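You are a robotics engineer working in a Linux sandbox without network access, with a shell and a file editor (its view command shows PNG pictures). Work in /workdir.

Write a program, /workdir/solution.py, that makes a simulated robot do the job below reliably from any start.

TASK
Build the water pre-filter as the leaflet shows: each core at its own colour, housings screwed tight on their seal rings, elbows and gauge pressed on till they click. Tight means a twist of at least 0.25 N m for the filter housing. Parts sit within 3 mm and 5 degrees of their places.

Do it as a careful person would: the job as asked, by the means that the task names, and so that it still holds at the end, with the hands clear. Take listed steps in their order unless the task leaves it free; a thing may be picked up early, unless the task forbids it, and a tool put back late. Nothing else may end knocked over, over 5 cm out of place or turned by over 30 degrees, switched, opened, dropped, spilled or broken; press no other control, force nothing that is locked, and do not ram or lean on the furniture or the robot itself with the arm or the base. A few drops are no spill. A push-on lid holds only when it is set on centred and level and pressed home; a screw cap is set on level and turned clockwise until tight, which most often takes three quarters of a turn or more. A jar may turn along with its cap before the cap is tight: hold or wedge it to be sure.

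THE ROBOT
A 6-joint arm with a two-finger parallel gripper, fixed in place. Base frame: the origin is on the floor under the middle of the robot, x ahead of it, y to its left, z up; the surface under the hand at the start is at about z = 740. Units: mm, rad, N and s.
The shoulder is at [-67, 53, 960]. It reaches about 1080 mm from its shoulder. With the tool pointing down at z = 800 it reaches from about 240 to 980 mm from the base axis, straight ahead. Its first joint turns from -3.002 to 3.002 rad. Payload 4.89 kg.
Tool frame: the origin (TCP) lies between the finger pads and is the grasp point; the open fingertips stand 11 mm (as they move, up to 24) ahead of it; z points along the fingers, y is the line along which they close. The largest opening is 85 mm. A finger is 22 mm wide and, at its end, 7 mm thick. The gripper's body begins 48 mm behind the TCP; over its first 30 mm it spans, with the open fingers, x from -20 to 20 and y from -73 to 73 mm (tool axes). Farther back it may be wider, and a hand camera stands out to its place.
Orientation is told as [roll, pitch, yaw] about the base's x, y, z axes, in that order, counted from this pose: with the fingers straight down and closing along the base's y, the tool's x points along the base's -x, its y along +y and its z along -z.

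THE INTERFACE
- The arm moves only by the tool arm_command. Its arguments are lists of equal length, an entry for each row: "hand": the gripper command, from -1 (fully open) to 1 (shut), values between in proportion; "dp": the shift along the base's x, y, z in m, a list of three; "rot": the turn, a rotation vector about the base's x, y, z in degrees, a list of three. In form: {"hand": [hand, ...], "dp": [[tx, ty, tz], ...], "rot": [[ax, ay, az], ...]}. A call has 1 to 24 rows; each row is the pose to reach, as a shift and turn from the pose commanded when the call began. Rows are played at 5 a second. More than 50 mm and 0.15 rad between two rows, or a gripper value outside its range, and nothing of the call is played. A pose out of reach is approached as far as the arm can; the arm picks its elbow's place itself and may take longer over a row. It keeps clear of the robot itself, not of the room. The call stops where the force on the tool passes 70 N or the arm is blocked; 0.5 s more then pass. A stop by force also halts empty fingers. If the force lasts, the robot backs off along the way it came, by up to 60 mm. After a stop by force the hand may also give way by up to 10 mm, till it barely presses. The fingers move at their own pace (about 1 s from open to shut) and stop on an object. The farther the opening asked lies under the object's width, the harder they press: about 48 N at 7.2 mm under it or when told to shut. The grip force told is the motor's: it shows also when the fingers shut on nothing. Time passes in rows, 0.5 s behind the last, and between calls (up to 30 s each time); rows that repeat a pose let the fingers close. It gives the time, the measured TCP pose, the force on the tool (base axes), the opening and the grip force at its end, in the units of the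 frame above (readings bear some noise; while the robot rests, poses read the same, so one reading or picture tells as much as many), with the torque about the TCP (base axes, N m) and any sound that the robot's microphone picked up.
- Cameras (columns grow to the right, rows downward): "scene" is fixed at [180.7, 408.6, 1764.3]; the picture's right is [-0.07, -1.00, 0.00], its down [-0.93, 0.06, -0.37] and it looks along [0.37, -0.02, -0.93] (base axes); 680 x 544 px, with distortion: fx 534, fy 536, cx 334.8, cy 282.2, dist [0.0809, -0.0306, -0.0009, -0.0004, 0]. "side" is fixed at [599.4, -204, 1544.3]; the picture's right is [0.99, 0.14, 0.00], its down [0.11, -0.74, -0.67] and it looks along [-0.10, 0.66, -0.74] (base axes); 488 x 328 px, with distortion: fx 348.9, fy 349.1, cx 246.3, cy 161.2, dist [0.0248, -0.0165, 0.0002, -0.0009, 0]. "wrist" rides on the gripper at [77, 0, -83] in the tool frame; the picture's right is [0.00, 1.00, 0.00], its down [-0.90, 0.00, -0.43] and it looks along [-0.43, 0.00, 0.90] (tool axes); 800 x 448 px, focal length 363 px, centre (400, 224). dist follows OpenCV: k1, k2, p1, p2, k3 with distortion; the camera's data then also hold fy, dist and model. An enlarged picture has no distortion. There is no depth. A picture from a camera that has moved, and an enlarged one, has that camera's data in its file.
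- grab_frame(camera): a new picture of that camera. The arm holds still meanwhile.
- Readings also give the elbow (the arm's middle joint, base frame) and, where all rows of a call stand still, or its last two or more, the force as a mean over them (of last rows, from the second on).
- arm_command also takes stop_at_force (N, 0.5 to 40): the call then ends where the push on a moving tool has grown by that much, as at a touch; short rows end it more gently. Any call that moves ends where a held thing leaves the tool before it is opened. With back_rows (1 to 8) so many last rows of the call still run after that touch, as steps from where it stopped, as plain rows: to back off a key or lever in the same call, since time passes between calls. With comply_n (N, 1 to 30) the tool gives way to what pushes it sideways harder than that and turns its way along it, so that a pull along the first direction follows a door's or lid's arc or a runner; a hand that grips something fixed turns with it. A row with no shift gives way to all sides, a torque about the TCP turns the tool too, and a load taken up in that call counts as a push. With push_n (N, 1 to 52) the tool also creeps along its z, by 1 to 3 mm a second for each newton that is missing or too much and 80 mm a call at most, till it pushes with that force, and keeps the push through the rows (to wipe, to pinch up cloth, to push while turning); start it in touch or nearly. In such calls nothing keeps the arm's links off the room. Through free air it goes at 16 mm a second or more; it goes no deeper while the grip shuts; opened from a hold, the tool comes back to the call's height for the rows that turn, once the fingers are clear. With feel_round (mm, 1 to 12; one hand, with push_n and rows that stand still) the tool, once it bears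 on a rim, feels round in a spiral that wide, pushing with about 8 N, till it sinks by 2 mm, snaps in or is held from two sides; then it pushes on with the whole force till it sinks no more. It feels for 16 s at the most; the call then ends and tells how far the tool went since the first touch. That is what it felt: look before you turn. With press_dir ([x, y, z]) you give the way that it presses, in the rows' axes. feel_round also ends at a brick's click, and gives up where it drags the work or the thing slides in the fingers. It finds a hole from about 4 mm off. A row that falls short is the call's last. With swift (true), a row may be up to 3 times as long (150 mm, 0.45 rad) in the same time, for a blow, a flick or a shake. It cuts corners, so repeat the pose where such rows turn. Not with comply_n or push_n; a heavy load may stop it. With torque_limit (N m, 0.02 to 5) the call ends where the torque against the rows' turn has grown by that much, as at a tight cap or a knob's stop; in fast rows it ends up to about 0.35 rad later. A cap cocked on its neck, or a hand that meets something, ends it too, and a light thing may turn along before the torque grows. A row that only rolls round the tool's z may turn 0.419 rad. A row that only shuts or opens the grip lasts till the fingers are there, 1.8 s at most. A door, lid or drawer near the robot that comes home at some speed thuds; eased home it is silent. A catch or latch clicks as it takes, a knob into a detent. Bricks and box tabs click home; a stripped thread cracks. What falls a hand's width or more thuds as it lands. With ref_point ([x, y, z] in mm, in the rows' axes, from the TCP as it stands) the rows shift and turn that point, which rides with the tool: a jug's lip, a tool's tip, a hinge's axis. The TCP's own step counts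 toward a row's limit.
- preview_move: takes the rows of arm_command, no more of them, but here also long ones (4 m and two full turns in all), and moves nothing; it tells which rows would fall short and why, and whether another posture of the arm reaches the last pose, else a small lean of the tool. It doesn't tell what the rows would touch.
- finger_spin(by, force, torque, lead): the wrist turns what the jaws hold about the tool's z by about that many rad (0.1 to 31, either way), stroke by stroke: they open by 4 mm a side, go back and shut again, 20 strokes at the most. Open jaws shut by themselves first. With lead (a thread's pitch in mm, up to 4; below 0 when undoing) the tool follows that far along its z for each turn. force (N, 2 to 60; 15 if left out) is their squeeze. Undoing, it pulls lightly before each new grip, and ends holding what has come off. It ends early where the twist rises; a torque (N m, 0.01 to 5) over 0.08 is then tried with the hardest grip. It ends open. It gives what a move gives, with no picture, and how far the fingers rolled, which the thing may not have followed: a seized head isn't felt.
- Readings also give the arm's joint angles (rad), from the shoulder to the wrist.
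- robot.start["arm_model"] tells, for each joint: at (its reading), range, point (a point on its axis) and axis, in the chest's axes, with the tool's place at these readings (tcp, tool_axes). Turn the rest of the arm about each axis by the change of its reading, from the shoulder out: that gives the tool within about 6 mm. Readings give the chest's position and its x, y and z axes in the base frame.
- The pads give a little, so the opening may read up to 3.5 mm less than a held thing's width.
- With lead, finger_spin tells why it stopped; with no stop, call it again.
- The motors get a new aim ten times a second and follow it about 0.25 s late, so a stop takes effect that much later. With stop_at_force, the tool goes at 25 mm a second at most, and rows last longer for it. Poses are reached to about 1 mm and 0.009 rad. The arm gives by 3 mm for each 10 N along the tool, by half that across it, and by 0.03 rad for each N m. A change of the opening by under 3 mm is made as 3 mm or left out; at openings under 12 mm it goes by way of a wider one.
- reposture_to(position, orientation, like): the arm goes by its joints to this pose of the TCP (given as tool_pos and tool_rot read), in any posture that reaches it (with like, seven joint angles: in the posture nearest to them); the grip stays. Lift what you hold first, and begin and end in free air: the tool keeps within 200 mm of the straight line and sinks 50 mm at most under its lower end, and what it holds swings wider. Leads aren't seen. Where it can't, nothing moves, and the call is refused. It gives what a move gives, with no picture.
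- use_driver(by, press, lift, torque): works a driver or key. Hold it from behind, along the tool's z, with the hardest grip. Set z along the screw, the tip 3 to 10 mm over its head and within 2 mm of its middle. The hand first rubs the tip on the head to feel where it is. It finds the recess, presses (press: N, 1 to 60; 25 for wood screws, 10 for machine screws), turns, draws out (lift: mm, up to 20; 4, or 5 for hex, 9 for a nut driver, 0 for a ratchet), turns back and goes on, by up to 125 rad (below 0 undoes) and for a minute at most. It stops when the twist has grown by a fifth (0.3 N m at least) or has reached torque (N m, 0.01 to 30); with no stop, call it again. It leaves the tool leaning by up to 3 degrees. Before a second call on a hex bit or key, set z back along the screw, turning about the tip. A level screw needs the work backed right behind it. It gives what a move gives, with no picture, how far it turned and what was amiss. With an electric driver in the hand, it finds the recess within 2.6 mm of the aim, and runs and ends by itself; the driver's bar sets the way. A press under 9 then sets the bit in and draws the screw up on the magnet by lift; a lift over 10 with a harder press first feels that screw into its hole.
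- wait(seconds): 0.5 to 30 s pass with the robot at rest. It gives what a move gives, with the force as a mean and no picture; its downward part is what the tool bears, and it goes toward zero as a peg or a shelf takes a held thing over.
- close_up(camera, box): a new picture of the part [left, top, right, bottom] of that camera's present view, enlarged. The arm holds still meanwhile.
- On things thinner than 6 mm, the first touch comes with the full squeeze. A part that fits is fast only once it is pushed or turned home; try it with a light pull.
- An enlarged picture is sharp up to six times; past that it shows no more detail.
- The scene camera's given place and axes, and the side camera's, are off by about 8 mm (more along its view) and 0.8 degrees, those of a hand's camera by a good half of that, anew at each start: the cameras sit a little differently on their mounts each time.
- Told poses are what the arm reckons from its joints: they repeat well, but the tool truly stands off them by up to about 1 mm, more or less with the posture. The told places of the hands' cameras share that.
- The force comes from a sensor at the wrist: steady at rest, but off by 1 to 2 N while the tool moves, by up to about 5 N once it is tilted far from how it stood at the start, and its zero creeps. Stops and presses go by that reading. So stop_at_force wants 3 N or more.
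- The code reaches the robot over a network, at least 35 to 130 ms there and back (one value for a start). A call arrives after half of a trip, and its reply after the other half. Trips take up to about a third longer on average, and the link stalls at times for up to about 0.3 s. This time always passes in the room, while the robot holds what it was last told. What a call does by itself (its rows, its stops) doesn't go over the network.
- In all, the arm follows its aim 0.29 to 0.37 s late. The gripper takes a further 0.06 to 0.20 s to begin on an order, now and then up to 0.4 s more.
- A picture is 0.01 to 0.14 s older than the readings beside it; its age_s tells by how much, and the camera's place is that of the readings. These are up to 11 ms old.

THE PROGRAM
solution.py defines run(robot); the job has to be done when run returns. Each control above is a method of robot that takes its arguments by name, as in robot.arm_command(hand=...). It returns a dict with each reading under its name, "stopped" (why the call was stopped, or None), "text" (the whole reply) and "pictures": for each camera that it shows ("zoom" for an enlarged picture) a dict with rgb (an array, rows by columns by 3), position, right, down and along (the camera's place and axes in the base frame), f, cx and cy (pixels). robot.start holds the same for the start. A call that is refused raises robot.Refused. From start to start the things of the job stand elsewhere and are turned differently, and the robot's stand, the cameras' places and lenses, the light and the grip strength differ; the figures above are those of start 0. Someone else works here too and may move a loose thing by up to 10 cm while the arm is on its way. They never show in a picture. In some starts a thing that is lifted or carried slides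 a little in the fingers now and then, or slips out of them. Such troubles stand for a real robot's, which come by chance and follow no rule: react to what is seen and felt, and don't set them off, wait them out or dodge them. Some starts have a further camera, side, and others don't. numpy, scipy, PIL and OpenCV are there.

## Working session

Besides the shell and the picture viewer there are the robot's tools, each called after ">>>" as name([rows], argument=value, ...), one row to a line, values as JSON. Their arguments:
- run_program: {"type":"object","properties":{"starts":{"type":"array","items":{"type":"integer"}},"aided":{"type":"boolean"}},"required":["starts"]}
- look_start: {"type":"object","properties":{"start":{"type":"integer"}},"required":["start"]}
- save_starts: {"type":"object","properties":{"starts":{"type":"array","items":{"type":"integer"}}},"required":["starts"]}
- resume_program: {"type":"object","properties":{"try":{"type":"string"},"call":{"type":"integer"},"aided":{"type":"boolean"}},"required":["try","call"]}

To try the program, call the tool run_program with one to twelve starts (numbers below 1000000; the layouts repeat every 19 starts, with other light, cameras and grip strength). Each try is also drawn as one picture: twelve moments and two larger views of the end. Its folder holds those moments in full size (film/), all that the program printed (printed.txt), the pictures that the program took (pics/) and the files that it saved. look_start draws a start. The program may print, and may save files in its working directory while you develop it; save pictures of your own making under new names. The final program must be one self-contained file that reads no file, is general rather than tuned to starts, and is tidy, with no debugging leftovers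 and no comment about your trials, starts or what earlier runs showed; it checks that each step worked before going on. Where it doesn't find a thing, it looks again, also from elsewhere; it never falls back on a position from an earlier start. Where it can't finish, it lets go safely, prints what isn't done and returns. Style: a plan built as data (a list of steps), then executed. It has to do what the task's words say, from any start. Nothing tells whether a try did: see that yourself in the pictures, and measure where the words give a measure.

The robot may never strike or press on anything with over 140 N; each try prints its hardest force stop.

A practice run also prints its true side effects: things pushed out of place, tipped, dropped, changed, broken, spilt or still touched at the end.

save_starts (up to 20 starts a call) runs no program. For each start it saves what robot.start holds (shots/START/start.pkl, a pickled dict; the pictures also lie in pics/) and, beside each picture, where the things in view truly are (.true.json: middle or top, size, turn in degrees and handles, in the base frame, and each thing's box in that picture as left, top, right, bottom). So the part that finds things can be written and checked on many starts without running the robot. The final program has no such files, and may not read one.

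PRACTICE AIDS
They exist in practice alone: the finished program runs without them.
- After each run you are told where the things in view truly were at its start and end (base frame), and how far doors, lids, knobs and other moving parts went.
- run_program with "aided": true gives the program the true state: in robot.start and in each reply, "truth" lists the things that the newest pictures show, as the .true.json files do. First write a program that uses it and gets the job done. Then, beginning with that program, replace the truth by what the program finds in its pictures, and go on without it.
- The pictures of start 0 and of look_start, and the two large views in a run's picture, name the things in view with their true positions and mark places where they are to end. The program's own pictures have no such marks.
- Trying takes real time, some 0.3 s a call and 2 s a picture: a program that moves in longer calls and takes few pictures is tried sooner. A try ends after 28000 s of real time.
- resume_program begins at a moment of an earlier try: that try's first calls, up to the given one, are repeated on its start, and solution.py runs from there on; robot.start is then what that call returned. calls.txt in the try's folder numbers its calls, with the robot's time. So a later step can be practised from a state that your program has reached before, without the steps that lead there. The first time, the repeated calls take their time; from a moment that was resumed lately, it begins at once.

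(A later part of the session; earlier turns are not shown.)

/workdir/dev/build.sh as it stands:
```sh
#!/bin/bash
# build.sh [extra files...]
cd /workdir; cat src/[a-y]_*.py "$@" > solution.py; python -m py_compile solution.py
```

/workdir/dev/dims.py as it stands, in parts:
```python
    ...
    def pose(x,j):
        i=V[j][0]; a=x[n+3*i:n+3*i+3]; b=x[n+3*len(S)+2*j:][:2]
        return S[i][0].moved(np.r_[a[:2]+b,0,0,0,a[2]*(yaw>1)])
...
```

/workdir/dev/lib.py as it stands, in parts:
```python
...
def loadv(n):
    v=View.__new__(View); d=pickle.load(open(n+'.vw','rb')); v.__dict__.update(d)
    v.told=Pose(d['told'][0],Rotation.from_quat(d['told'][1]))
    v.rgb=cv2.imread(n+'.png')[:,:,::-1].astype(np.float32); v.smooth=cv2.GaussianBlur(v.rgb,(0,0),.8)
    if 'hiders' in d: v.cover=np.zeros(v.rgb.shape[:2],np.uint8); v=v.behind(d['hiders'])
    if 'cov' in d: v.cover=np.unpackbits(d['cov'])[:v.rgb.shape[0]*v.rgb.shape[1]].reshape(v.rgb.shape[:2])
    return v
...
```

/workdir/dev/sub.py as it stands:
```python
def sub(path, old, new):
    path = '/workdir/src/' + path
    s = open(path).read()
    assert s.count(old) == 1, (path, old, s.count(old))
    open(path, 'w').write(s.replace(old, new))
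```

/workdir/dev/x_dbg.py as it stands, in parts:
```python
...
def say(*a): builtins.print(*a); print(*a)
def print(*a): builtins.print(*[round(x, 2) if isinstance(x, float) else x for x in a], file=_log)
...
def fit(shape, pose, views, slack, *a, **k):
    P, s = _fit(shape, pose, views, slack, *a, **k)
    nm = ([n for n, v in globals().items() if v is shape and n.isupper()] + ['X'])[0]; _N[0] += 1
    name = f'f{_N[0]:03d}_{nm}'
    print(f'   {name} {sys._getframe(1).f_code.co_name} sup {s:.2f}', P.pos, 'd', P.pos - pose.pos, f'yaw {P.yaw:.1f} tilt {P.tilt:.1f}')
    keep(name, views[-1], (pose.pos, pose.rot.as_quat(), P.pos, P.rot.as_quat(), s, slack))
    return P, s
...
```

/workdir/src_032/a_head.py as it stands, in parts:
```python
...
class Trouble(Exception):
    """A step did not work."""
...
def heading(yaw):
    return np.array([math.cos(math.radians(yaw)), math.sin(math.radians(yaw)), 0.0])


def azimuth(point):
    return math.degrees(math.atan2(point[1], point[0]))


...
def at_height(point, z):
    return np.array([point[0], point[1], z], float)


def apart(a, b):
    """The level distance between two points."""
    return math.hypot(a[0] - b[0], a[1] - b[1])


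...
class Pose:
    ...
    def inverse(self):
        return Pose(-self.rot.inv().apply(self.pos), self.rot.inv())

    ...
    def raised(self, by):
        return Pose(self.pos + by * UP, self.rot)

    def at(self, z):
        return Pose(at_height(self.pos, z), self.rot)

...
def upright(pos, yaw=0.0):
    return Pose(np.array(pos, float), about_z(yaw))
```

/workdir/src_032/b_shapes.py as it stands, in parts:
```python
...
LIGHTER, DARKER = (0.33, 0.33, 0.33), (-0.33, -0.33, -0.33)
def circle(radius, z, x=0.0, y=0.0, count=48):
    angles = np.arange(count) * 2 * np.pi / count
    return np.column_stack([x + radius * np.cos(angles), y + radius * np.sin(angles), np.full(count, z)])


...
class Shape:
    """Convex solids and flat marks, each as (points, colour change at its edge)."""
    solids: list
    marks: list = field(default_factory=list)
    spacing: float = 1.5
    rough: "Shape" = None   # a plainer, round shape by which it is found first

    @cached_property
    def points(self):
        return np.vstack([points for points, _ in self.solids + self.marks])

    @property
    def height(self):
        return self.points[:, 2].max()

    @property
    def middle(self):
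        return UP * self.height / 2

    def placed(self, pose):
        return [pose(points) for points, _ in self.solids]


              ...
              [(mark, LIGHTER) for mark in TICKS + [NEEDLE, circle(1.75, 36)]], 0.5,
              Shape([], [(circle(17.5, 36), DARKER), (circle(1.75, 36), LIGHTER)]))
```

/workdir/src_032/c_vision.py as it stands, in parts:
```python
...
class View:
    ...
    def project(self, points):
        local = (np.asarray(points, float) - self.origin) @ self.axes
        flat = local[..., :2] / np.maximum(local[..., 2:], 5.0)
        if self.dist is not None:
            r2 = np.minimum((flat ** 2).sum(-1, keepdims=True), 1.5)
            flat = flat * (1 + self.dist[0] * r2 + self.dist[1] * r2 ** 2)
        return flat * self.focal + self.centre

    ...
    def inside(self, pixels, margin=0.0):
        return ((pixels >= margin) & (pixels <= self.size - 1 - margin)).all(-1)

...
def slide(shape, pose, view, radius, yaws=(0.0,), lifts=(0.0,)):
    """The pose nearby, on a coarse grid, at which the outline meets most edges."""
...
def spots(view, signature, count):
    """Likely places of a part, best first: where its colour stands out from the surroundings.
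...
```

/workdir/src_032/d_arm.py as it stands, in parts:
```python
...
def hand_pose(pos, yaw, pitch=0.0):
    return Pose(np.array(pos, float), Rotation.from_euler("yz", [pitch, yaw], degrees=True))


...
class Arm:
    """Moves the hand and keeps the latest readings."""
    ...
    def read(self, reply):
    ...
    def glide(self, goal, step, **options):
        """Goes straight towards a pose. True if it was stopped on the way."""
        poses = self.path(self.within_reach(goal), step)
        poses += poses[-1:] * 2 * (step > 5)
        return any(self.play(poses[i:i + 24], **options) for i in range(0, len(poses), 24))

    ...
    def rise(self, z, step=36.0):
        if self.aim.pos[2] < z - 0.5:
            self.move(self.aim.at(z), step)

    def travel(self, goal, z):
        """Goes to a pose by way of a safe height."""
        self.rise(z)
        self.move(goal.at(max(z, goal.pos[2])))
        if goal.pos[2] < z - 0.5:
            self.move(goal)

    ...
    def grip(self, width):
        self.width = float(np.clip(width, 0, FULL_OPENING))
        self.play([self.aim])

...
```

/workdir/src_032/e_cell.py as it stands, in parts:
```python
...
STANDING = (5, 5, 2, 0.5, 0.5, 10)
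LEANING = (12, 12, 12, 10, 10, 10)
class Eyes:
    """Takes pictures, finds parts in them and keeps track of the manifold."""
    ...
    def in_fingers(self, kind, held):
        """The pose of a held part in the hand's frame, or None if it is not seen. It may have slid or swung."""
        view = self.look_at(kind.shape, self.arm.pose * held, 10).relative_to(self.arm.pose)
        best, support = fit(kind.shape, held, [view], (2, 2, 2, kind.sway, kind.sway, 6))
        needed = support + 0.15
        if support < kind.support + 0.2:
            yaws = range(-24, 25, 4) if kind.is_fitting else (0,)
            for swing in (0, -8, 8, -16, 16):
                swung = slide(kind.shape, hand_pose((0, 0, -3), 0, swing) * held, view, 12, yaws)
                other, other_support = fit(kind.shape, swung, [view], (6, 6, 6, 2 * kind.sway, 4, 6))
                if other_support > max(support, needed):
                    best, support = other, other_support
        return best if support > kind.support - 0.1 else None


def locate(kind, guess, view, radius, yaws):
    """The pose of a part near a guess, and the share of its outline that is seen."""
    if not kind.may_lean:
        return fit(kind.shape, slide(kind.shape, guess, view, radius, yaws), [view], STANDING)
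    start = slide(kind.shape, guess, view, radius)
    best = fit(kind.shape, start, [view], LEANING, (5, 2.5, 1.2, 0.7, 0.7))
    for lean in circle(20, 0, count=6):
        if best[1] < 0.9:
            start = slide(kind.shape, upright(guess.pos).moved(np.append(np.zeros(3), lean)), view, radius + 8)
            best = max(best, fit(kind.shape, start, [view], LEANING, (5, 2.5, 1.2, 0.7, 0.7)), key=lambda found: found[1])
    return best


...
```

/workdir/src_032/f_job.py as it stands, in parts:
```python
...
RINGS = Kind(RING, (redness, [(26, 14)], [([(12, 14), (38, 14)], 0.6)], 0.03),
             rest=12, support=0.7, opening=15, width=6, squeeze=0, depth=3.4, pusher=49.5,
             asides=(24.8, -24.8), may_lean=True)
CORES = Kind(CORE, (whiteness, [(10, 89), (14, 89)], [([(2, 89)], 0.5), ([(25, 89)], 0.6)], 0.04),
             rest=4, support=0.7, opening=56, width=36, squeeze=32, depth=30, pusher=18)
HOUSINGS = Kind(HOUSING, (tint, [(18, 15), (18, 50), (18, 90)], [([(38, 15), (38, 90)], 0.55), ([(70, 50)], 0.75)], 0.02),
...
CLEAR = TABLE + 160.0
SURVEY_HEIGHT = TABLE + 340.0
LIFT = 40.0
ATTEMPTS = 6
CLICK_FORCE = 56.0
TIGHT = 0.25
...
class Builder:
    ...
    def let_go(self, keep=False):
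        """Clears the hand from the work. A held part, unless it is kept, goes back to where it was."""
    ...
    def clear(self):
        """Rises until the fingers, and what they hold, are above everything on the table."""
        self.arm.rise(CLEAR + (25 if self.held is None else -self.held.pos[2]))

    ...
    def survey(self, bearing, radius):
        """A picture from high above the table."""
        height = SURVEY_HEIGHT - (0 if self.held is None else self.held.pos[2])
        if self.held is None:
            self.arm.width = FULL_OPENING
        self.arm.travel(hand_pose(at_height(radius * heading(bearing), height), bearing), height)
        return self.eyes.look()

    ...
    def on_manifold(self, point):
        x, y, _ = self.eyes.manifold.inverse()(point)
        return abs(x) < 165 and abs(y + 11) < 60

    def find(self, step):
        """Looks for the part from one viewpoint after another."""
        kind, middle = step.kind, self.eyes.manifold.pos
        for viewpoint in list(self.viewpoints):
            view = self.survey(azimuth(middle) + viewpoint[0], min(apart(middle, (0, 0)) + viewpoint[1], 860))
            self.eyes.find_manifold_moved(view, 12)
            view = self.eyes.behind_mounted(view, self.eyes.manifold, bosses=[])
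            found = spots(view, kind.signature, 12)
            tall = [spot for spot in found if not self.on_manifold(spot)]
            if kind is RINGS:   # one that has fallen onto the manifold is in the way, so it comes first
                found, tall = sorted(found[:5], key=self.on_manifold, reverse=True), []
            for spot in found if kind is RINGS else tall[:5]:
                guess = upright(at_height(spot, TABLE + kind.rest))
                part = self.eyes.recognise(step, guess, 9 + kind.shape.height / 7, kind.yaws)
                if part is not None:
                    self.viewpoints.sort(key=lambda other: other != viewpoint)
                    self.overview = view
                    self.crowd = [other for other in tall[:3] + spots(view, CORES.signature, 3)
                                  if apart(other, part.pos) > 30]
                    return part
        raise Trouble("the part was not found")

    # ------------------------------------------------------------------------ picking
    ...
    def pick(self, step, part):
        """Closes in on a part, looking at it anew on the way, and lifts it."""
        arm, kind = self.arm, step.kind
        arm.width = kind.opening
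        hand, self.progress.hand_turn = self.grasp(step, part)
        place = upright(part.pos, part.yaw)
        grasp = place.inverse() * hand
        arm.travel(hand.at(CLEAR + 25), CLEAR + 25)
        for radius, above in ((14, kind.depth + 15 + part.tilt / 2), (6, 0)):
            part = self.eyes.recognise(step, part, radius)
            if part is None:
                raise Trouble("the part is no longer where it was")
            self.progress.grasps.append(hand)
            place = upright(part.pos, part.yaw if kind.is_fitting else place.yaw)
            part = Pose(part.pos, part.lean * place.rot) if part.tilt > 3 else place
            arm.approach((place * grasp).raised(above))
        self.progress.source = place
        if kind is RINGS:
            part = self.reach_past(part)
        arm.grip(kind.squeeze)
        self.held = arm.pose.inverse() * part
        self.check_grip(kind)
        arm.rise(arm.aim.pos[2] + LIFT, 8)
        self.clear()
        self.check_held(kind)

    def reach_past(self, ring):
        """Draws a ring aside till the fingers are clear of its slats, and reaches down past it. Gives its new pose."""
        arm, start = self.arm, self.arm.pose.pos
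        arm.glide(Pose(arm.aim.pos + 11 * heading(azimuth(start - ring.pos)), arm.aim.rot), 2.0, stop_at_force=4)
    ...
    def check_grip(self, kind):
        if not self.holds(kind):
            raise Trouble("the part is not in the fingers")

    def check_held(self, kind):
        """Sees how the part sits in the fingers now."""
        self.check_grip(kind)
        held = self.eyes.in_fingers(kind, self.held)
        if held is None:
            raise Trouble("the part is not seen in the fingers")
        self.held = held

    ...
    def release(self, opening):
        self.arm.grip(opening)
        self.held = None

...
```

View /workdir/v/a.png

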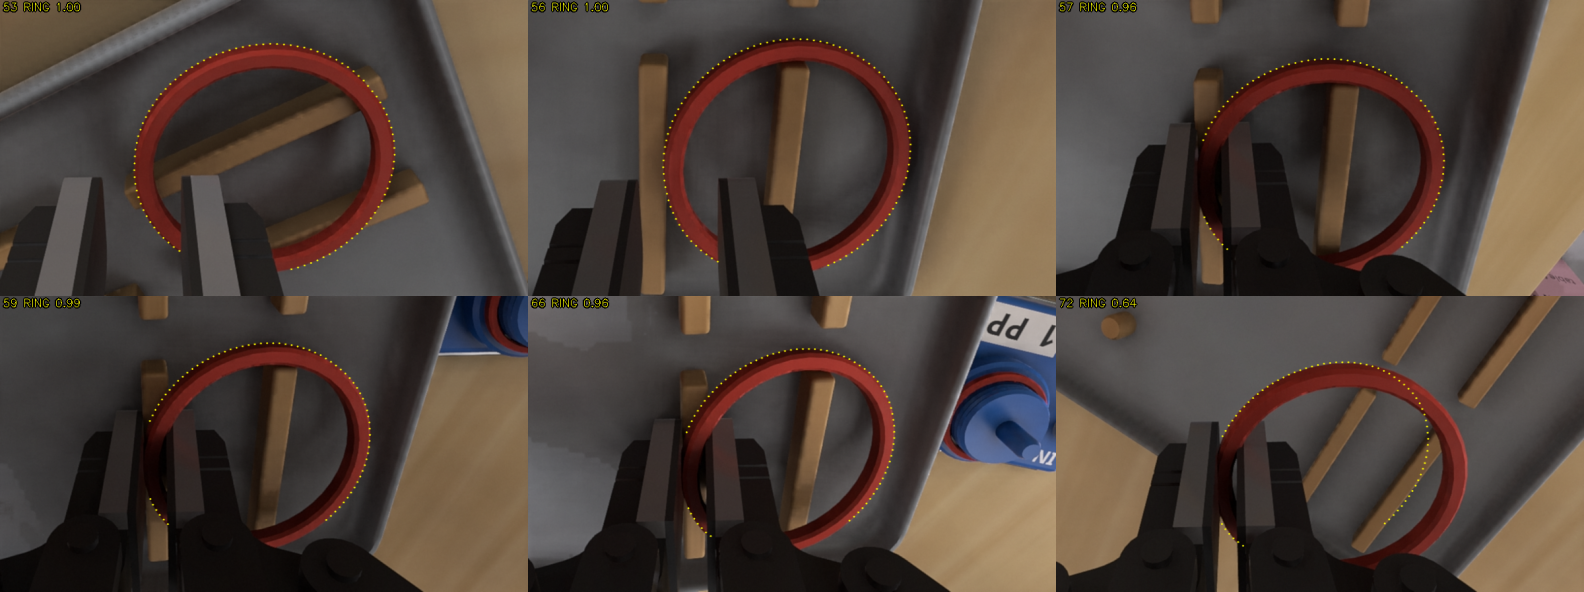

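```bash
cd /workdir; sed -n 139,147p runs/032_start57/calls.txt | tr '\n' ';'; cat > dev/x_s.py <<'EOF'

def xrun(robot):
    arm = Arm(robot); arm.width = 0
    def w(t):
        r = robot.wait(seconds=0.5); say(t, r.get('mean force'), r['ft_force'], r['ft_torque'], r['opening'], r['tool_pos'])
    w('start')
    for dz in (5, 5, 10, 20):
        arm.rise(arm.aim.pos[2] + dz, 8); say('  moved', arm.force, arm.reply.get('mean force'), arm.reply['ft_force']); w(dz); w(dz)
    arm.glide(arm.aim.raised(-37), 4); arm.grip(15); arm.rise(arm.aim.pos[2] + 40, 8); say(arm.force); w('free'); w('free')
EOF
dev/build.sh dev/x_dbg.py dev/x_s.py
```

```text
139 267.8 s arm_command;140 272.5 s arm_command;141 273.6 s arm_command;142 275.1 s arm_command;143 278.0 s arm_command;144 280.5 s arm_command;145 280.6 s close_up;146 284.8 s arm_command;147 284.9 s close_up;
```

>>> resume_program(try="032_start57", call=142)

```text
start 57: the program ran to its end; ended at 299 s after 20 calls; force stops 0; side effects: none; picture: runs/037_start57/film.png
truly, at the start (base frame, mm): filter manifold middle [556.0, 403.0, 774.0], turned 65.0 degrees; seal ring middle [196.0, 662.0, 754.0], turned -31.0 degrees; white filter core middle [258.0, 764.0, 786.0], turned -31.0 degrees; seal ring middle [260.0, 623.0, 754.0], turned -31.0 degrees; orange filter core middle [322.0, 726.0, 786.0], turned -31.0 degrees; seal ring middle [324.0, 584.0, 754.0], turned -31.0 degrees; black filter core middle [386.0, 687.0, 786.0], turned -31.0 degrees; filter housing middle [714.0, 311.0, 794.0], turned -45.0 degrees; filter housing middle [820.0, 311.0, 794.0], turned -45.0 degrees; filter housing middle [820.0, 205.0, 794.0], turned -45.0 degrees; elbow fitting middle [717.0, 187.0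, 761.0], turned -45.0 degrees; elbow fitting middle [760.0, 145.0, 761.0], turned -45.0 degrees; pressure gauge middle [666.0, 242.0, 762.0], turned -45.0 degrees; filter core tray middle [311.0, 708.0, 748.0], turned -31.0 degrees
truly, at the end (base frame, mm): filter manifold middle [556.0, 403.0, 774.0], turned 65.0 degrees; seal ring middle [200.0, 653.0, 753.0], turned -28.0 degrees; white filter core middle [254.0, 772.0, 786.0], turned -28.0 degrees; seal ring middle [512.0, 334.0, 776.0], turned -26.0 degrees; orange filter core middle [320.0, 736.0, 786.0], turned -28.0 degrees; seal ring middle [546.0, 407.0, 776.0], turned 149.0 degrees; black filter core middle [386.0, 700.0, 786.0], turned -28.0 degrees; filter housing middle [714.0, 311.0, 794.0], turned -45.0 degrees; filter housing middle [820.0, 311.0, 794.0], turned -45.0 degrees; filter housing middle [820.0, 205.0, 794.0], turned -45.0 degrees; elbow fitting middle [717.0, 187.0, 761.0], turned -45.0 degrees; elbow fitting middle [760.0, 145.0, 761.0], turned -45.0 degrees; pressure gauge middle [666.0, 242.0, 762.0], turned -45.0 degrees; filter core tray middle [310.0, 718.0, 748.0], turned -29.0 degrees
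start [0.24, -0.14, -0.82] [0.2, -0.4, -0.6] [0.0, 0.01, -0.22] 6.8 [210.3, 675.6, 768.2]
  moved [-0.55 -0.01 -3.52] [-0.55, -0.01, -3.52] [-0.7, 0.2, -3.6]
5 [-0.69, -0.02, -3.47] [-0.6, 0.1, -3.6] [-0.1, -0.05, -0.12] 6.8 [210.4, 675.5, 771.7]
5 [-0.66, 0.0, -3.42] [-0.6, 0.0, -3.3] [-0.08, -0.06, -0.11] 6.8 [210.4, 675.5, 771.7]
  moved [ 0.12  0.1  -4.07] [0.12, 0.1, -4.07] [0.1, 0.1, -4.2]
5 [0.28, 0.13, -4.17] [0.3, 0.1, -4.2] [-0.08, 0.15, -0.08] 6.5 [210.7, 675.3, 777.9]
5 [0.23, 0.14, -4.14] [0.2, 0.1, -4.2] [-0.07, 0.11, -0.07] 6.5 [210.7, 675.3, 777.9]
  moved [-0.24  0.3  -4.59] [-0.24, 0.3, -4.59] [-0.4, 0.3, -4.5]
10 [-0.39, 0.33, -4.59] [-0.5, 0.2, -4.5] [-0.14, 0.2, -0.01] 6.5 [210.5, 675.9, 787.6]
10 [-0.38, 0.3, -4.5] [-0.5, 0.3, -4.4] [-0.16, 0.19, -0.02] 6.5 [210.5, 675.9, 787.6]
  moved [ 0.   -0.01 -5.34] [0.0, -0.01, -5.34] [-0.2, -0.2, -5.3]
20 [0.02, -0.08, -5.4] [0.0, -0.1, -5.2] [-0.16, 0.41, -0.02] 6.5 [210.7, 675.8, 807.7]
20 [0.03, -0.09, -5.39] [-0.1, -0.2, -5.5] [-0.14, 0.41, -0.01] 6.5 [210.8, 675.8, 807.7]
[-0.16  0.19 -1.53]
free [-0.26, 0.36, -1.53] [-0.2, 0.1, -1.5] [-0.01, -0.02, 0.0] 14.8 [210.8, 676.1, 810.7]
free [-0.25, 0.36, -1.51] [0.1, 0.2, -1.5] [-0.02, 0.01, -0.01] 14.8 [210.8, 676.1, 810.7]
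```

```bash
cd /workdir; cat > /tmp/e1.py <<'EOF'
exec(open('/workdir/dev/sub.py').read())
# gauge twins
sub('b_shapes.py', '''    rough: "Shape" = None   # a plainer, round shape by which it is found first
''', '''    rough: "Shape" = None   # a plainer, round shape by which it is found first
    twins: tuple = ()       # the turns after which it looks much the same
''')
sub('b_shapes.py', '''(circle(1.75, 36), LIGHTER)]))''', '''(circle(1.75, 36), LIGHTER)]), (-54, -27, 27, 54))''')
sub('e_cell.py', '''def locate(kind, guess, view, radius, yaws):
    """The pose of a part near a guess, and the share of its outline that is seen."""
    if not kind.may_lean:
        return fit(kind.shape, slide(kind.shape, guess, view, radius, yaws), [view], STANDING)
''', '''def best_of(fits):
    return max(fits, key=lambda found: found[1])


def fit_twins(shape, start, view, slack):
    """A fit of a shape; the turns at which it looks much the same are tried too."""
    first = fit(shape, start, [view], slack)
    return best_of([first] + [fit(shape, first[0] * upright((0, 0, 0), turn), [view], slack) for turn in shape.twins])


def locate(kind, guess, view, radius, yaws):
    """The pose of a part near a guess, and the share of its outline that is seen."""
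    if not kind.may_lean:
        return fit_twins(kind.shape, slide(kind.shape, guess, view, radius, yaws), view, STANDING)
''')
sub('e_cell.py', '''            best = max(best, fit(kind.shape, start, [view], LEANING, (5, 2.5, 1.2, 0.7, 0.7)), key=lambda found: found[1])
''', '''            best = best_of([best, fit(kind.shape, start, [view], LEANING, (5, 2.5, 1.2, 0.7, 0.7))])
''')
sub('e_cell.py', '''        best, support = fit(kind.shape, held, [view], (2, 2, 2, kind.sway, kind.sway, 6))
        needed = support + 0.15
        if support < kind.support + 0.2:
            yaws = range(-24, 25, 4) if kind.is_fitting else (0,)
            for swing in (0, -8, 8, -16, 16):
                swung = slide(kind.shape, hand_pose((0, 0, -3), 0, swing) * held, view, 12, yaws)
                other, other_support = fit(kind.shape, swung, [view], (6, 6, 6, 2 * kind.sway, 4, 6))
''', '''        best, support = fit_twins(kind.shape, held, view, (2, 2, 2, kind.sway, kind.sway, 6))
        needed = support + 0.15
        if support < kind.support + 0.2:
            yaws = range(-24, 25, 4) if kind.is_fitting else (0,)
            shifts = [(3, swing) for swing in (0, -8, 8, -16, 16)] + [(drop, 0) for drop in np.arange(8, kind.depth, 5)]
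            for drop, swing in shifts:
                swung = slide(kind.shape, hand_pose((0, 0, -drop), 0, swing) * held, view, 12, yaws)
                other, other_support = fit_twins(kind.shape, swung, view, (6, 6, 6, 2 * kind.sway, 4, 6))
''')
sub('f_job.py', 'opening=56, width=36, squeeze=32,', 'opening=56, width=36, squeeze=0,')
# overview
sub('f_job.py', '''            view = self.survey(azimuth(middle) + viewpoint[0], min(apart(middle, (0, 0)) + viewpoint[1], 860))
''', '''            view = self.survey(azimuth(middle) + viewpoint[0], apart(middle, (0, 0)) + viewpoint[1])
''')
sub('f_job.py', '''at_height(radius * heading(bearing), height), bearing), height)''', '''at_height(min(radius, 860) * heading(bearing), height), bearing), height)''')
sub('f_job.py', '''            found = spots(view, kind.signature, 12)
            tall = [spot for spot in found if not self.on_manifold(spot)]
            if kind is RINGS:   # one that has fallen onto the manifold is in the way, so it comes first
                found, tall = sorted(found[:5], key=self.on_manifold, reverse=True), []
            for spot in found if kind is RINGS else tall[:5]:
''', '''            found = self.loose(view, kind)
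            if kind is RINGS:   # one that has fallen onto the manifold is in the way, so it comes first
                found = sorted(spots(view, kind.signature, 5), key=self.on_manifold, reverse=True)
            for spot in found[:5]:
''')
sub('f_job.py', '''                    self.overview = view
                    self.crowd = [other for other in tall[:3] + spots(view, CORES.signature, 3)
                                  if apart(other, part.pos) > 30]
                    return part
        raise Trouble("the part was not found")
''', '''                    self.size_up(kind, part, view)
                    return part
        raise Trouble("the part was not found")

    def size_up(self, kind, part, view):
        """Notes what stands around a part, from a picture that shows all of its surroundings."""
        if not view.inside(view.project(part.pos + circle(80, 0))).all():
            view = self.survey(azimuth(part.pos), apart(part.pos, (0, 0)))
        tall = spots(view, CORES.signature, 3) + ([] if kind is RINGS else self.loose(view, kind)[:3])
        self.overview, self.crowd = view, [other for other in tall if apart(other, part.pos) > 30]
''')
sub('f_job.py', '''    def find(self, step):
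''', '''    def loose(self, view, kind):
        """The likely places of parts of a kind that are not on the manifold."""
        return [spot for spot in spots(view, kind.signature, 12) if not self.on_manifold(spot)]

    def find(self, step):
''')
# load check
sub('f_job.py', '''        arm.travel(hand.at(CLEAR + 25), CLEAR + 25)
        for radius''', '''        arm.travel(hand.at(CLEAR + 25), CLEAR + 25)
        unloaded = arm.force[2]
        for radius''')
sub('f_job.py', '''        arm.rise(arm.aim.pos[2] + LIFT, 8)
        self.clear()
''', '''        arm.rise(arm.aim.pos[2] + LIFT, 8)
        if unloaded - arm.force[2] > HEAVIEST:
            arm.glide(arm.aim.raised(2 - LIFT), 4.0)
            self.release(kind.opening)
            raise Trouble("something else comes up with the part")
        self.clear()
''')
sub('f_job.py', '''LIFT = 40.0
''', '''LIFT = 40.0
HEAVIEST = 2.5      # no part weighs as much
''')
EOF
python /tmp/e1.py; cat >> dev/x_dbg.py <<'EOF'
_rise = Arm.rise
_ul = [0]
def _rise2(self, z, step=36.0):
    _rise(self, z, step)
    f = sys._getframe(1)
    if f.f_code.co_name == 'pick' and step == 8: print('  weight', f.f_locals['unloaded'] - self.force[2])
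Arm.rise = _rise2
EOF
cat > dev/t22.py <<'EOF'
exec(open('/workdir/dev/lib.py').read())
class A: pass
for f in ('032_start59/f061_CORE','032_start60/f044_CORE','032_start60/f050_CORE'):
    v=loadv('runs/'+f); e=v.extra; H=Pose(e[0],Rotation.from_quat(e[1]))
    E=Eyes.__new__(Eyes); E.arm=A(); E.arm.pose=upright((0,0,0)); E.look_at=lambda *a: v
    t=time.time(); P=E.in_fingers(CORES,H); print(H.pos, P and (P.pos,P.tilt), time.time()-t)
EOF
python dev/t22.py; dev/build.sh dev/x_dbg.py
```

```text
[  0.07   0.25 -77.78] (array([   0.09,    0.12, -104.92]), 0.0578507053586753) 0.33061718940734863
[ -0.67   0.15 -77.87] (array([   1.11,   -0.81, -106.61]), 0.5359237827571743) 0.2956209182739258
[ -0.67   0.15 -77.87] (array([   1.07,   -0.8 , -106.51]), 0.5471212101956392) 0.31668567657470703
```

```bash
cd /workdir; cat > /tmp/e2.py <<'EOF'
exec(open('/workdir/dev/sub.py').read())
sub('f_job.py', '''        self.held = arm.pose.inverse() * part
        self.check_grip(kind)
''', '''        self.held = gripped = arm.pose.inverse() * part
        self.check_grip(kind)
''')
sub('f_job.py', '''        self.clear()
        self.check_held(kind)

''', '''        self.clear()
        self.check_held(kind)
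        if gripped.pos[2] - self.held.pos[2] > max(kind.depth / 2, 8):
            self.let_go()
            raise Trouble("the part has slid too far down in the fingers")

''')
EOF
python /tmp/e2.py; dev/build.sh dev/x_dbg.py
```

```text
(no output)
```

>>> run_program(starts=[56,57,59,60,64,65,66,67,68,69])

```text
start 56: the program ran to its end; ended at 1037 s after 522 calls; force stops 0; side effects: none; picture: runs/038_start56/film.png
truly, at the start (base frame, mm): filter manifold middle [339.0, 490.0, 774.0], turned 2.0 degrees; seal ring middle [31.0, 760.0, 754.0], turned -45.0 degrees; white filter core middle [116.0, 845.0, 786.0], turned -45.0 degrees; seal ring middle [85.0, 707.0, 754.0], turned -45.0 degrees; orange filter core middle [169.0, 792.0, 786.0], turned -45.0 degrees; seal ring middle [138.0, 654.0, 754.0], turned -45.0 degrees; black filter core middle [222.0, 739.0, 786.0], turned -45.0 degrees; filter housing middle [567.0, 384.0, 794.0], turned -46.0 degrees; filter housing middle [674.0, 382.0, 794.0], turned -46.0 degrees; filter housing middle [672.0, 276.0, 794.0], turned -46.0 degrees; elbow fitting middle [569.0, 260.0, 761.0], turned -46.0 degrees; elbow fitting middle [610.0, 217.0, 761.0], turned -46.0 degrees; pressure gauge middle [518.0, 316.0, 762.0], turned -46.0 degrees; filter core tray middle [155.0, 778.0, 748.0], turned -45.0 degrees
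truly, at the end (base frame, mm): filter manifold middle [340.0, 489.0, 774.0], turned 1.0 degrees; seal ring middle [422.0, 502.0, 776.0], turned -88.0 degrees; white filter core middle [258.0, 498.0, 830.0], turned -19.0 degrees; seal ring middle [341.0, 500.0, 776.0], turned -86.0 degrees; orange filter core middle [340.0, 500.0, 830.0], turned -19.0 degrees; seal ring middle [258.0, 498.0, 776.0], turned -86.0 degrees; black filter core middle [422.0, 503.0, 830.0], turned -19.0 degrees; filter housing middle [340.0, 500.0, 829.0], turned 14.0 degrees; filter housing middle [258.0, 498.0, 829.0], turned -2.0 degrees; filter housing middle [422.0, 502.0, 829.0], turned 27.0 degrees; elbow fitting middle [483.0, 508.0, 785.0], turned 1.0 degrees; elbow fitting middle [197.0, 501.0, 785.0], turned 0.0 degrees; pressure gauge middle [203.0, 451.0, 786.0], turned 1.0 degrees

start 57: the program ran to its end; ended at 1112 s after 547 calls; force stops 0; side effects: none; picture: runs/038_start57/film.png
truly, at the start (base frame, mm): filter manifold middle [556.0, 403.0, 774.0], turned 65.0 degrees; seal ring middle [196.0, 662.0, 754.0], turned -31.0 degrees; white filter core middle [258.0, 764.0, 786.0], turned -31.0 degrees; seal ring middle [260.0, 623.0, 754.0], turned -31.0 degrees; orange filter core middle [322.0, 726.0, 786.0], turned -31.0 degrees; seal ring middle [324.0, 584.0, 754.0], turned -31.0 degrees; black filter core middle [386.0, 687.0, 786.0], turned -31.0 degrees; filter housing middle [714.0, 311.0, 794.0], turned -45.0 degrees; filter housing middle [820.0, 311.0, 794.0], turned -45.0 degrees; filter housing middle [820.0, 205.0, 794.0], turned -45.0 degrees; elbow fitting middle [717.0, 187.0, 761.0], turned -45.0 degrees; elbow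 fitting middle [760.0, 145.0, 761.0], turned -45.0 degrees; pressure gauge middle [666.0, 242.0, 762.0], turned -45.0 degrees; filter core tray middle [311.0, 708.0, 748.0], turned -31.0 degrees
truly, at the end (base frame, mm): filter manifold middle [555.0, 400.0, 774.0], turned 65.0 degrees; seal ring middle [545.0, 405.0, 776.0], turned -43.0 degrees; white filter core middle [510.0, 331.0, 830.0], turned 45.0 degrees; seal ring middle [511.0, 331.0, 776.0], turned 150.0 degrees; orange filter core middle [545.0, 405.0, 830.0], turned 44.0 degrees; seal ring middle [580.0, 479.0, 776.0], turned 156.0 degrees; black filter core middle [579.0, 479.0, 830.0], turned 73.0 degrees; filter housing middle [545.0, 405.0, 829.0], turned 44.0 degrees; filter housing middle [579.0, 479.0, 829.0], turned 75.0 degrees; filter housing middle [510.0, 331.0, 829.0], turned 104.0 degrees; elbow fitting middle [480.0, 277.0, 785.0], turned 62.0 degrees; elbow fitting middle [601.0, 537.0, 785.0], turned 64.0 degrees; pressure gauge middle [528.0, 260.0, 786.0], turned 65.0 degrees; filter housing tray middle [784.0, 275.0, 748.0], turned -45.0 degrees

start 59: the program ran to its end; ended at 1266 s after 606 calls; force stops 0; side effects: none; picture: runs/038_start59/film.png
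truly, at the start (base frame, mm): filter manifold middle [513.0, 553.0, 774.0], turned -167.0 degrees; seal ring middle [224.0, 789.0, 754.0], turned -49.0 degrees; white filter core middle [315.0, 867.0, 786.0], turned -49.0 degrees; seal ring middle [273.0, 732.0, 754.0], turned -49.0 degrees; orange filter core middle [364.0, 811.0, 786.0], turned -49.0 degrees; seal ring middle [322.0, 675.0, 754.0], turned -49.0 degrees; black filter core middle [413.0, 754.0, 786.0], turned -49.0 degrees; filter housing middle [756.0, 399.0, 794.0], turned -44.0 degrees; filter housing middle [862.0, 400.0, 794.0], turned -44.0 degrees; filter housing middle [863.0, 294.0, 794.0], turned -44.0 degrees; elbow fitting middle [760.0, 275.0, 761.0], turned -44.0 degrees; elbow fitting middle [803.0, 233.0, 761.0], turned -44.0 degrees; pressure gauge middle [708.0, 329.0, 762.0], turned -44.0 degrees
truly, at the end (base frame, mm): filter manifold middle [513.0, 553.0, 774.0], turned -167.0 degrees; seal ring middle [436.0, 524.0, 776.0], turned 31.0 degrees; white filter core middle [596.0, 561.0, 830.0], turned 169.0 degrees; seal ring middle [515.0, 542.0, 776.0], turned 105.0 degrees; orange filter core middle [515.0, 543.0, 830.0], turned 174.0 degrees; seal ring middle [596.0, 561.0, 776.0], turned 107.0 degrees; black filter core middle [436.0, 524.0, 830.0], turned 174.0 degrees; filter housing middle [595.0, 561.0, 829.0], turned 172.0 degrees; filter housing middle [436.0, 524.0, 829.0], turned -123.0 degrees; filter housing middle [516.0, 542.0, 829.0], turned -134.0 degrees; elbow fitting middle [656.0, 570.0, 785.0], turned -167.0 degrees; elbow fitting middle [377.0, 506.0, 785.0], turned -167.0 degrees; pressure gauge middle [640.0, 618.0, 786.0], turned -168.0 degrees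; pre-filter leaflet middle [777.0, 803.0, 873.0], turned -45.0 degrees

start 60: the program ran to its end; ended at 1099 s after 540 calls; force stops 0; side effects: none; picture: runs/038_start60/film.png
truly, at the start (base frame, mm): filter manifold middle [396.0, 450.0, 774.0], turned -113.0 degrees; seal ring middle [77.0, 765.0, 754.0], turned -53.0 degrees; white filter core middle [173.0, 837.0, 786.0], turned -53.0 degrees; seal ring middle [122.0, 705.0, 754.0], turned -53.0 degrees; orange filter core middle [218.0, 776.0, 786.0], turned -53.0 degrees; seal ring middle [166.0, 645.0, 754.0], turned -53.0 degrees; black filter core middle [263.0, 716.0, 786.0], turned -53.0 degrees; filter housing middle [573.0, 382.0, 794.0], turned -45.0 degrees; filter housing middle [679.0, 382.0, 794.0], turned -45.0 degrees; filter housing middle [679.0, 276.0, 794.0], turned -45.0 degrees; elbow fitting middle [576.0, 258.0, 761.0], turned -45.0 degrees; elbow fitting middle [618.0, 215.0, 761.0], turned -45.0 degrees; pressure gauge middle [525.0, 313.0, 762.0], turned -45.0 degrees; filter housing tray middle [643.0, 346.0, 748.0], turned -45.0 degrees; pre-filter leaflet middle [582.0, 791.0, 873.0], turned -46.0 degrees; filter core tray middle [202.0, 764.0, 748.0], turned -53.0 degrees
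truly, at the end (base frame, mm): filter manifold middle [396.0, 451.0, 774.0], turned -113.0 degrees; seal ring middle [373.0, 371.0, 776.0], turned 155.0 degrees; white filter core middle [439.0, 522.0, 830.0], turned -131.0 degrees; seal ring middle [439.0, 521.0, 776.0], turned 165.0 degrees; orange filter core middle [407.0, 446.0, 830.0], turned -134.0 degrees; seal ring middle [406.0, 446.0, 776.0], turned 155.0 degrees; black filter core middle [374.0, 371.0, 830.0], turned -140.0 degrees; filter housing middle [406.0, 446.0, 829.0], turned -100.0 degrees; filter housing middle [439.0, 522.0, 829.0], turned -124.0 degrees; filter housing middle [374.0, 371.0, 829.0], turned -87.0 degrees; elbow fitting middle [354.0, 313.0, 785.0], turned -115.0 degrees; elbow fitting middle [467.0, 576.0, 785.0], turned -115.0 degrees; pressure gauge middle [419.0, 591.0, 786.0], turned -113.0 degrees; pre-filter leaflet middle [582.0, 791.0, 873.0], turned -46.0 degrees; filter core tray middle [202.0, 764.0, 748.0], turned -53.0 degrees

start 64: the program ran to its end; ended at 1064 s after 546 calls; force stops 0; side effects: none; picture: runs/038_start64/film.png
truly, at the start (base frame, mm): filter manifold middle [415.0, 500.0, 774.0], turned -116.0 degrees; seal ring middle [143.0, 748.0, 754.0], turned -48.0 degrees; white filter core middle [232.0, 828.0, 786.0], turned -48.0 degrees; seal ring middle [193.0, 692.0, 754.0], turned -48.0 degrees; orange filter core middle [282.0, 772.0, 786.0], turned -48.0 degrees; seal ring middle [243.0, 636.0, 754.0], turned -48.0 degrees; black filter core middle [332.0, 716.0, 786.0], turned -48.0 degrees; filter housing middle [623.0, 385.0, 794.0], turned -42.0 degrees; filter housing middle [729.0, 390.0, 794.0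], turned -42.0 degrees; filter housing middle [734.0, 284.0, 794.0], turned -42.0 degrees; elbow fitting middle [632.0, 261.0, 761.0], turned -42.0 degrees; elbow fitting middle [676.0, 221.0, 761.0], turned -42.0 degrees; pressure gauge middle [578.0, 314.0, 762.0], turned -42.0 degrees
truly, at the end (base frame, mm): filter manifold middle [415.0, 499.0, 774.0], turned -115.0 degrees; seal ring middle [389.0, 421.0, 776.0], turned 144.0 degrees; white filter core middle [460.0, 569.0, 830.0], turned -137.0 degrees; seal ring middle [459.0, 568.0, 776.0], turned 154.0 degrees; orange filter core middle [425.0, 495.0, 830.0], turned -136.0 degrees; seal ring middle [424.0, 494.0, 776.0], turned 151.0 degrees; black filter core middle [389.0, 421.0, 830.0], turned -133.0 degrees; filter housing middle [460.0, 569.0, 829.0], turned -97.0 degrees; filter housing middle [390.0, 420.0, 829.0], turned -100.0 degrees; filter housing middle [425.0, 495.0, 829.0], turned -85.0 degrees; elbow fitting middle [368.0, 363.0, 785.0], turned -116.0 degrees; elbow fitting middle [490.0, 622.0, 785.0], turned -114.0 degrees; pressure gauge middle [442.0, 639.0, 786.0], turned -116.0 degrees; pre-filter leaflet middle [701.0, 742.0, 873.0], turned -45.0 degrees; filter core tray middle [267.0, 759.0, 748.0], turned -48.0 degrees

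start 65: the program ran to its end; ended at 1102 s after 577 calls; force stops 0; side effects: none; picture: runs/038_start65/film.png
truly, at the start (base frame, mm): filter manifold middle [524.0, 436.0, 774.0], turned -117.0 degrees; seal ring middle [207.0, 675.0, 754.0], turned -55.0 degrees; white filter core middle [305.0, 743.0, 786.0], turned -55.0 degrees; seal ring middle [249.0, 613.0, 754.0], turned -55.0 degrees; orange filter core middle [348.0, 681.0, 786.0], turned -55.0 degrees; seal ring middle [292.0, 551.0, 754.0], turned -55.0 degrees; black filter core middle [391.0, 619.0, 786.0], turned -55.0 degrees; filter housing middle [714.0, 311.0, 794.0], turned -45.0 degrees; filter housing middle [820.0, 311.0, 794.0], turned -45.0 degrees; filter housing middle [820.0, 205.0, 794.0], turned -45.0 degrees; elbow fitting middle [717.0, 187.0, 761.0], turned -45.0 degrees; elbow fitting middle [760.0, 145.0, 761.0], turned -45.0 degrees; pressure gauge middle [666.0, 242.0, 762.0], turned -45.0 degrees; filter housing tray middle [785.0, 276.0, 748.0], turned -45.0 degrees
truly, at the end (base frame, mm): filter manifold middle [523.0, 436.0, 774.0], turned -117.0 degrees; seal ring middle [571.0, 504.0, 776.0], turned 152.0 degrees; white filter core middle [571.0, 504.0, 830.0], turned -139.0 degrees; seal ring middle [495.0, 358.0, 776.0], turned 150.0 degrees; orange filter core middle [533.0, 431.0, 830.0], turned -138.0 degrees; seal ring middle [533.0, 432.0, 776.0], turned 153.0 degrees; black filter core middle [496.0, 359.0, 830.0], turned -134.0 degrees; filter housing middle [533.0, 431.0, 829.0], turned -94.0 degrees; filter housing middle [571.0, 504.0, 829.0], turned -121.0 degrees; filter housing middle [495.0, 358.0, 829.0],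 turned -78.0 degrees; elbow fitting middle [603.0, 556.0, 785.0], turned -118.0 degrees; elbow fitting middle [471.0, 302.0, 785.0], turned -119.0 degrees; pressure gauge middle [556.0, 575.0, 786.0], turned -117.0 degrees; pre-filter leaflet middle [680.0, 749.0, 873.0], turned -46.0 degrees; filter core tray middle [332.0, 670.0, 748.0], turned -55.0 degrees

start 66: the program ran to its end; ended at 1086 s after 546 calls; force stops 0; side effects: none; picture: runs/038_start66/film.png
truly, at the start (base frame, mm): filter manifold middle [429.0, 426.0, 774.0], turned -170.0 degrees; seal ring middle [120.0, 668.0, 754.0], turned -34.0 degrees; white filter core middle [188.0, 768.0, 786.0], turned -34.0 degrees; seal ring middle [182.0, 626.0, 754.0], turned -34.0 degrees; orange filter core middle [249.0, 725.0, 786.0], turned -34.0 degrees; seal ring middle [244.0, 584.0, 754.0], turned -34.0 degrees; black filter core middle [311.0, 683.0, 786.0], turned -34.0 degrees; filter housing middle [643.0, 311.0, 794.0], turned -45.0 degrees; filter housing middle [750.0, 311.0, 794.0], turned -45.0 degrees; filter housing middle [750.0, 205.0, 794.0], turned -45.0 degrees; elbow fitting middle [647.0, 187.0, 761.0], turned -45.0 degrees; elbow fitting middle [689.0, 145.0, 761.0], turned -45.0 degrees; pressure gauge middle [595.0, 242.0, 762.0], turned -45.0 degrees; filter core tray middle [238.0, 709.0, 748.0], turned -34.0 degrees
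truly, at the end (base frame, mm): filter manifold middle [427.0, 425.0, 774.0], turned -175.0 degrees; seal ring middle [346.0, 407.0, 776.0], turned 93.0 degrees; white filter core middle [509.0, 421.0, 830.0], turned 166.0 degrees; seal ring middle [428.0, 414.0, 776.0], turned 96.0 degrees; orange filter core middle [427.0, 414.0, 830.0], turned 166.0 degrees; seal ring middle [509.0, 421.0, 776.0], turned 94.0 degrees; black filter core middle [346.0, 407.0, 830.0], turned -179.0 degrees; filter housing middle [427.0, 414.0, 829.0], turned -153.0 degrees; filter housing middle [509.0, 420.0, 829.0], turned 178.0 degrees; filter housing middle [346.0, 407.0, 829.0], turned -143.0 degrees; elbow fitting middle [570.0, 421.0, 785.0], turned -175.0 degrees; elbow fitting middle [285.0, 398.0, 785.0], turned -176.0 degrees; pressure gauge middle [561.0, 471.0, 786.0], turned -176.0 degrees; pre-filter leaflet middle [621.0, 741.0, 873.0], turned -43.0 degrees; filter housing tray middle [714.0, 276.0, 748.0], turned -45.0 degrees

start 67: the program ran to its end; ended at 1048 s after 540 calls; force stops 0; side effects: none; picture: runs/038_start67/film.png
truly, at the start (base frame, mm): filter manifold middle [475.0, 478.0, 774.0], turned 34.0 degrees; seal ring middle [204.0, 745.0, 754.0], turned -46.0 degrees; white filter core middle [291.0, 828.0, 786.0], turned -46.0 degrees; seal ring middle [256.0, 691.0, 754.0], turned -46.0 degrees; orange filter core middle [342.0, 774.0, 786.0], turned -46.0 degrees; seal ring middle [307.0, 637.0, 754.0], turned -46.0 degrees; black filter core middle [394.0, 719.0, 786.0], turned -46.0 degrees; filter housing middle [714.0, 382.0, 794.0], turned -45.0 degrees; filter housing middle [820.0, 382.0, 794.0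], turned -45.0 degrees; filter housing middle [820.0, 276.0, 794.0], turned -45.0 degrees; elbow fitting middle [717.0, 258.0, 761.0], turned -45.0 degrees; elbow fitting middle [760.0, 215.0, 761.0], turned -45.0 degrees; pressure gauge middle [666.0, 313.0, 762.0], turned -45.0 degrees
truly, at the end (base frame, mm): filter manifold middle [476.0, 478.0, 774.0], turned 34.0 degrees; seal ring middle [402.0, 441.0, 776.0], turned -57.0 degrees; white filter core middle [403.0, 441.0, 830.0], turned 13.0 degrees; seal ring middle [537.0, 533.0, 776.0], turned -57.0 degrees; orange filter core middle [470.0, 487.0, 830.0], turned 13.0 degrees; seal ring middle [469.0, 487.0, 776.0], turned -59.0 degrees; black filter core middle [537.0, 533.0, 830.0], turned 22.0 degrees; filter housing middle [538.0, 534.0, 829.0], turned 52.0 degrees; filter housing middle [402.0, 441.0, 829.0], turned 25.0 degrees; filter housing middle [470.0, 488.0, 829.0], turned 64.0 degrees; elbow fitting middle [585.0, 572.0, 785.0], turned 34.0 degrees; elbow fitting middle [349.0, 411.0, 785.0], turned 34.0 degrees; pressure gauge middle [382.0, 372.0, 786.0], turned 34.0 degrees

start 68: the program ran to its end; ended at 1054 s after 532 calls; force stops 0; side effects: none; picture: runs/038_start68/film.png
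truly, at the start (base frame, mm): filter manifold middle [509.0, 528.0, 774.0], turned 21.0 degrees; seal ring middle [190.0, 833.0, 754.0], turned -51.0 degrees; white filter core middle [283.0, 909.0, 786.0], turned -51.0 degrees; seal ring middle [238.0, 775.0, 754.0], turned -51.0 degrees; orange filter core middle [331.0, 851.0, 786.0], turned -51.0 degrees; seal ring middle [285.0, 717.0, 754.0], turned -51.0 degrees; black filter core middle [378.0, 793.0, 786.0], turned -51.0 degrees; filter housing middle [714.0, 453.0, 794.0], turned -45.0 degrees; filter housing middle [820.0, 453.0, 794.0], turned -45.0 degrees; filter housing middle [820.0, 346.0, 794.0], turned -45.0 degrees; elbow fitting middle [717.0, 329.0, 761.0], turned -45.0 degrees; elbow fitting middle [760.0, 286.0, 761.0], turned -45.0 degrees; pressure gauge middle [666.0, 383.0, 762.0], turned -45.0 degrees; filter core tray middle [315.0, 838.0, 748.0], turned -51.0 degrees
truly, at the end (base frame, mm): filter manifold middle [507.0, 528.0, 774.0], turned 21.0 degrees; seal ring middle [427.0, 509.0, 776.0], turned -65.0 degrees; white filter core middle [427.0, 509.0, 830.0], turned 0.0 degrees; seal ring middle [503.0, 538.0, 776.0], turned -74.0 degrees; orange filter core middle [503.0, 539.0, 830.0], turned 3.0 degrees; seal ring middle [580.0, 568.0, 776.0], turned -70.0 degrees; black filter core middle [580.0, 568.0, 830.0], turned 3.0 degrees; filter housing middle [427.0, 509.0, 829.0], turned 0.0 degrees; filter housing middle [580.0, 568.0, 829.0], turned 34.0 degrees; filter housing middle [503.0, 539.0, 829.0], turned 41.0 degrees; elbow fitting middle [635.0, 594.0, 785.0], turned 21.0 degrees; elbow fitting middle [368.0, 492.0, 785.0], turned 21.0 degrees; pressure gauge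 middle [391.0, 446.0, 786.0], turned 20.0 degrees

start 69: the program ran to its end; ended at 1136 s after 549 calls; force stops 0; side effects: none; picture: runs/038_start69/film.png
truly, at the start (base frame, mm): filter manifold middle [473.0, 529.0, 774.0], turned 47.0 degrees; seal ring middle [174.0, 804.0, 754.0], turned -46.0 degrees; white filter core middle [260.0, 887.0, 786.0], turned -46.0 degrees; seal ring middle [226.0, 750.0, 754.0], turned -46.0 degrees; orange filter core middle [312.0, 833.0, 786.0], turned -46.0 degrees; seal ring middle [278.0, 696.0, 754.0], turned -46.0 degrees; black filter core middle [364.0, 779.0, 786.0], turned -46.0 degrees; filter housing middle [679.0, 417.0, 794.0], turned -45.0 degrees; filter housing middle [785.0, 417.0, 794.0], turned -45.0 degrees; filter housing middle [785.0, 311.0, 794.0], turned -45.0 degrees; elbow fitting middle [682.0, 293.0, 761.0], turned -45.0 degrees; elbow fitting middle [725.0, 251.0, 761.0], turned -45.0 degrees; pressure gauge middle [631.0, 348.0, 762.0], turned -45.0 degrees
truly, at the end (base frame, mm): filter manifold middle [473.0, 529.0, 774.0], turned 47.0 degrees; seal ring middle [410.0, 476.0, 776.0], turned -46.0 degrees; white filter core middle [409.0, 476.0, 830.0], turned 27.0 degrees; seal ring middle [521.0, 597.0, 776.0], turned -41.0 degrees; orange filter core middle [465.0, 536.0, 830.0], turned 28.0 degrees; seal ring middle [465.0, 536.0, 776.0], turned -38.0 degrees; black filter core middle [520.0, 596.0, 830.0], turned 32.0 degrees; filter housing middle [465.0, 536.0, 829.0], turned 59.0 degrees; filter housing middle [409.0, 476.0, 829.0], turned 58.0 degrees; filter housing middle [521.0, 596.0, 829.0], turned 75.0 degrees; elbow fitting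 middle [559.0, 644.0, 785.0], turned 47.0 degrees; elbow fitting middle [365.0, 434.0, 785.0], turned 48.0 degrees; pressure gauge middle [405.0, 403.0, 786.0], turned 47.0 degrees
```

```bash
cd /workdir; for d in runs/038*; do echo "## $d done=$(grep -c '^Done' $d/log.txt)"; grep -h "TROUBLE\|left the tool\|thud\|Stopped\|crack" $d/log.txt | cut -c1-170; echo "  weights: $(grep -h '  weight' $d/log.txt | awk '{printf "%s ", $2}')"; done; cp -r src src_038
```

```text
## runs/038_start56 done=12
  weights: 0.65 0.75 0.34 0.32 1.01 1.15 1.12 1.37 1.37 0.46 0.8 0.68 
## runs/038_start57 done=12
  weights: 0.39 1.03 0.43 0.89 0.94 0.81 0.79 1.58 1.36 0.77 0.4 1.14 
## runs/038_start59 done=12
!! TROUBLE ('the part is no longer where it was',) call 233
!! TROUBLE ('the hand met something on its way down',) call 396
  weights: 0.31 0.4 0.46 0.62 1.27 0.78 0.7 1.4 1.24 0.59 0.72 0.77 
## runs/038_start60 done=12
  weights: 0.27 -0.12 0.91 0.69 1.12 0.45 1.36 0.78 1.33 0.3 0.51 0.68 
## runs/038_start64 done=12
!! TROUBLE ('the part is no longer where it was',) call 225
  weights: 0.84 0.13 0.88 0.86 0.29 1.59 1.19 1.1 1.68 0.18 0.56 1.32 
## runs/038_start65 done=12
  # 524 stopped in row 7: the held thing left the tool; the commanded pose is  heard None [666.3, 243.6, 827.4] F [-0.1, 1.1, -0.7] op 1.2
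!! TROUBLE ('the part is not in the fingers',) call 526
  weights: 0.8 1.09 0.46 0.9 1.06 0.3 0.82 0.69 0.58 1.04 0.8 -0.09 -0.03 
## runs/038_start66 done=12
  weights: 0.73 0.44 0.19 0.57 1.25 1.48 1.43 2.08 1.73 0.66 -0.01 2.03 
## runs/038_start67 done=12
  weights: 0.22 0.12 0.48 0.72 0.48 0.32 1.02 1.1 1.07 0.19 0.41 0.85 
## runs/038_start68 done=12
  weights: 0.71 0.11 -0.1 0.01 0.77 1.17 0.59 1.0 0.64 0.31 -0.18 0.12 
## runs/038_start69 done=12
  weights: 0.36 0.39 0.81 0.86 0.82 0.81 0.87 1.03 1.15 0.78 0.43 0.96 
```

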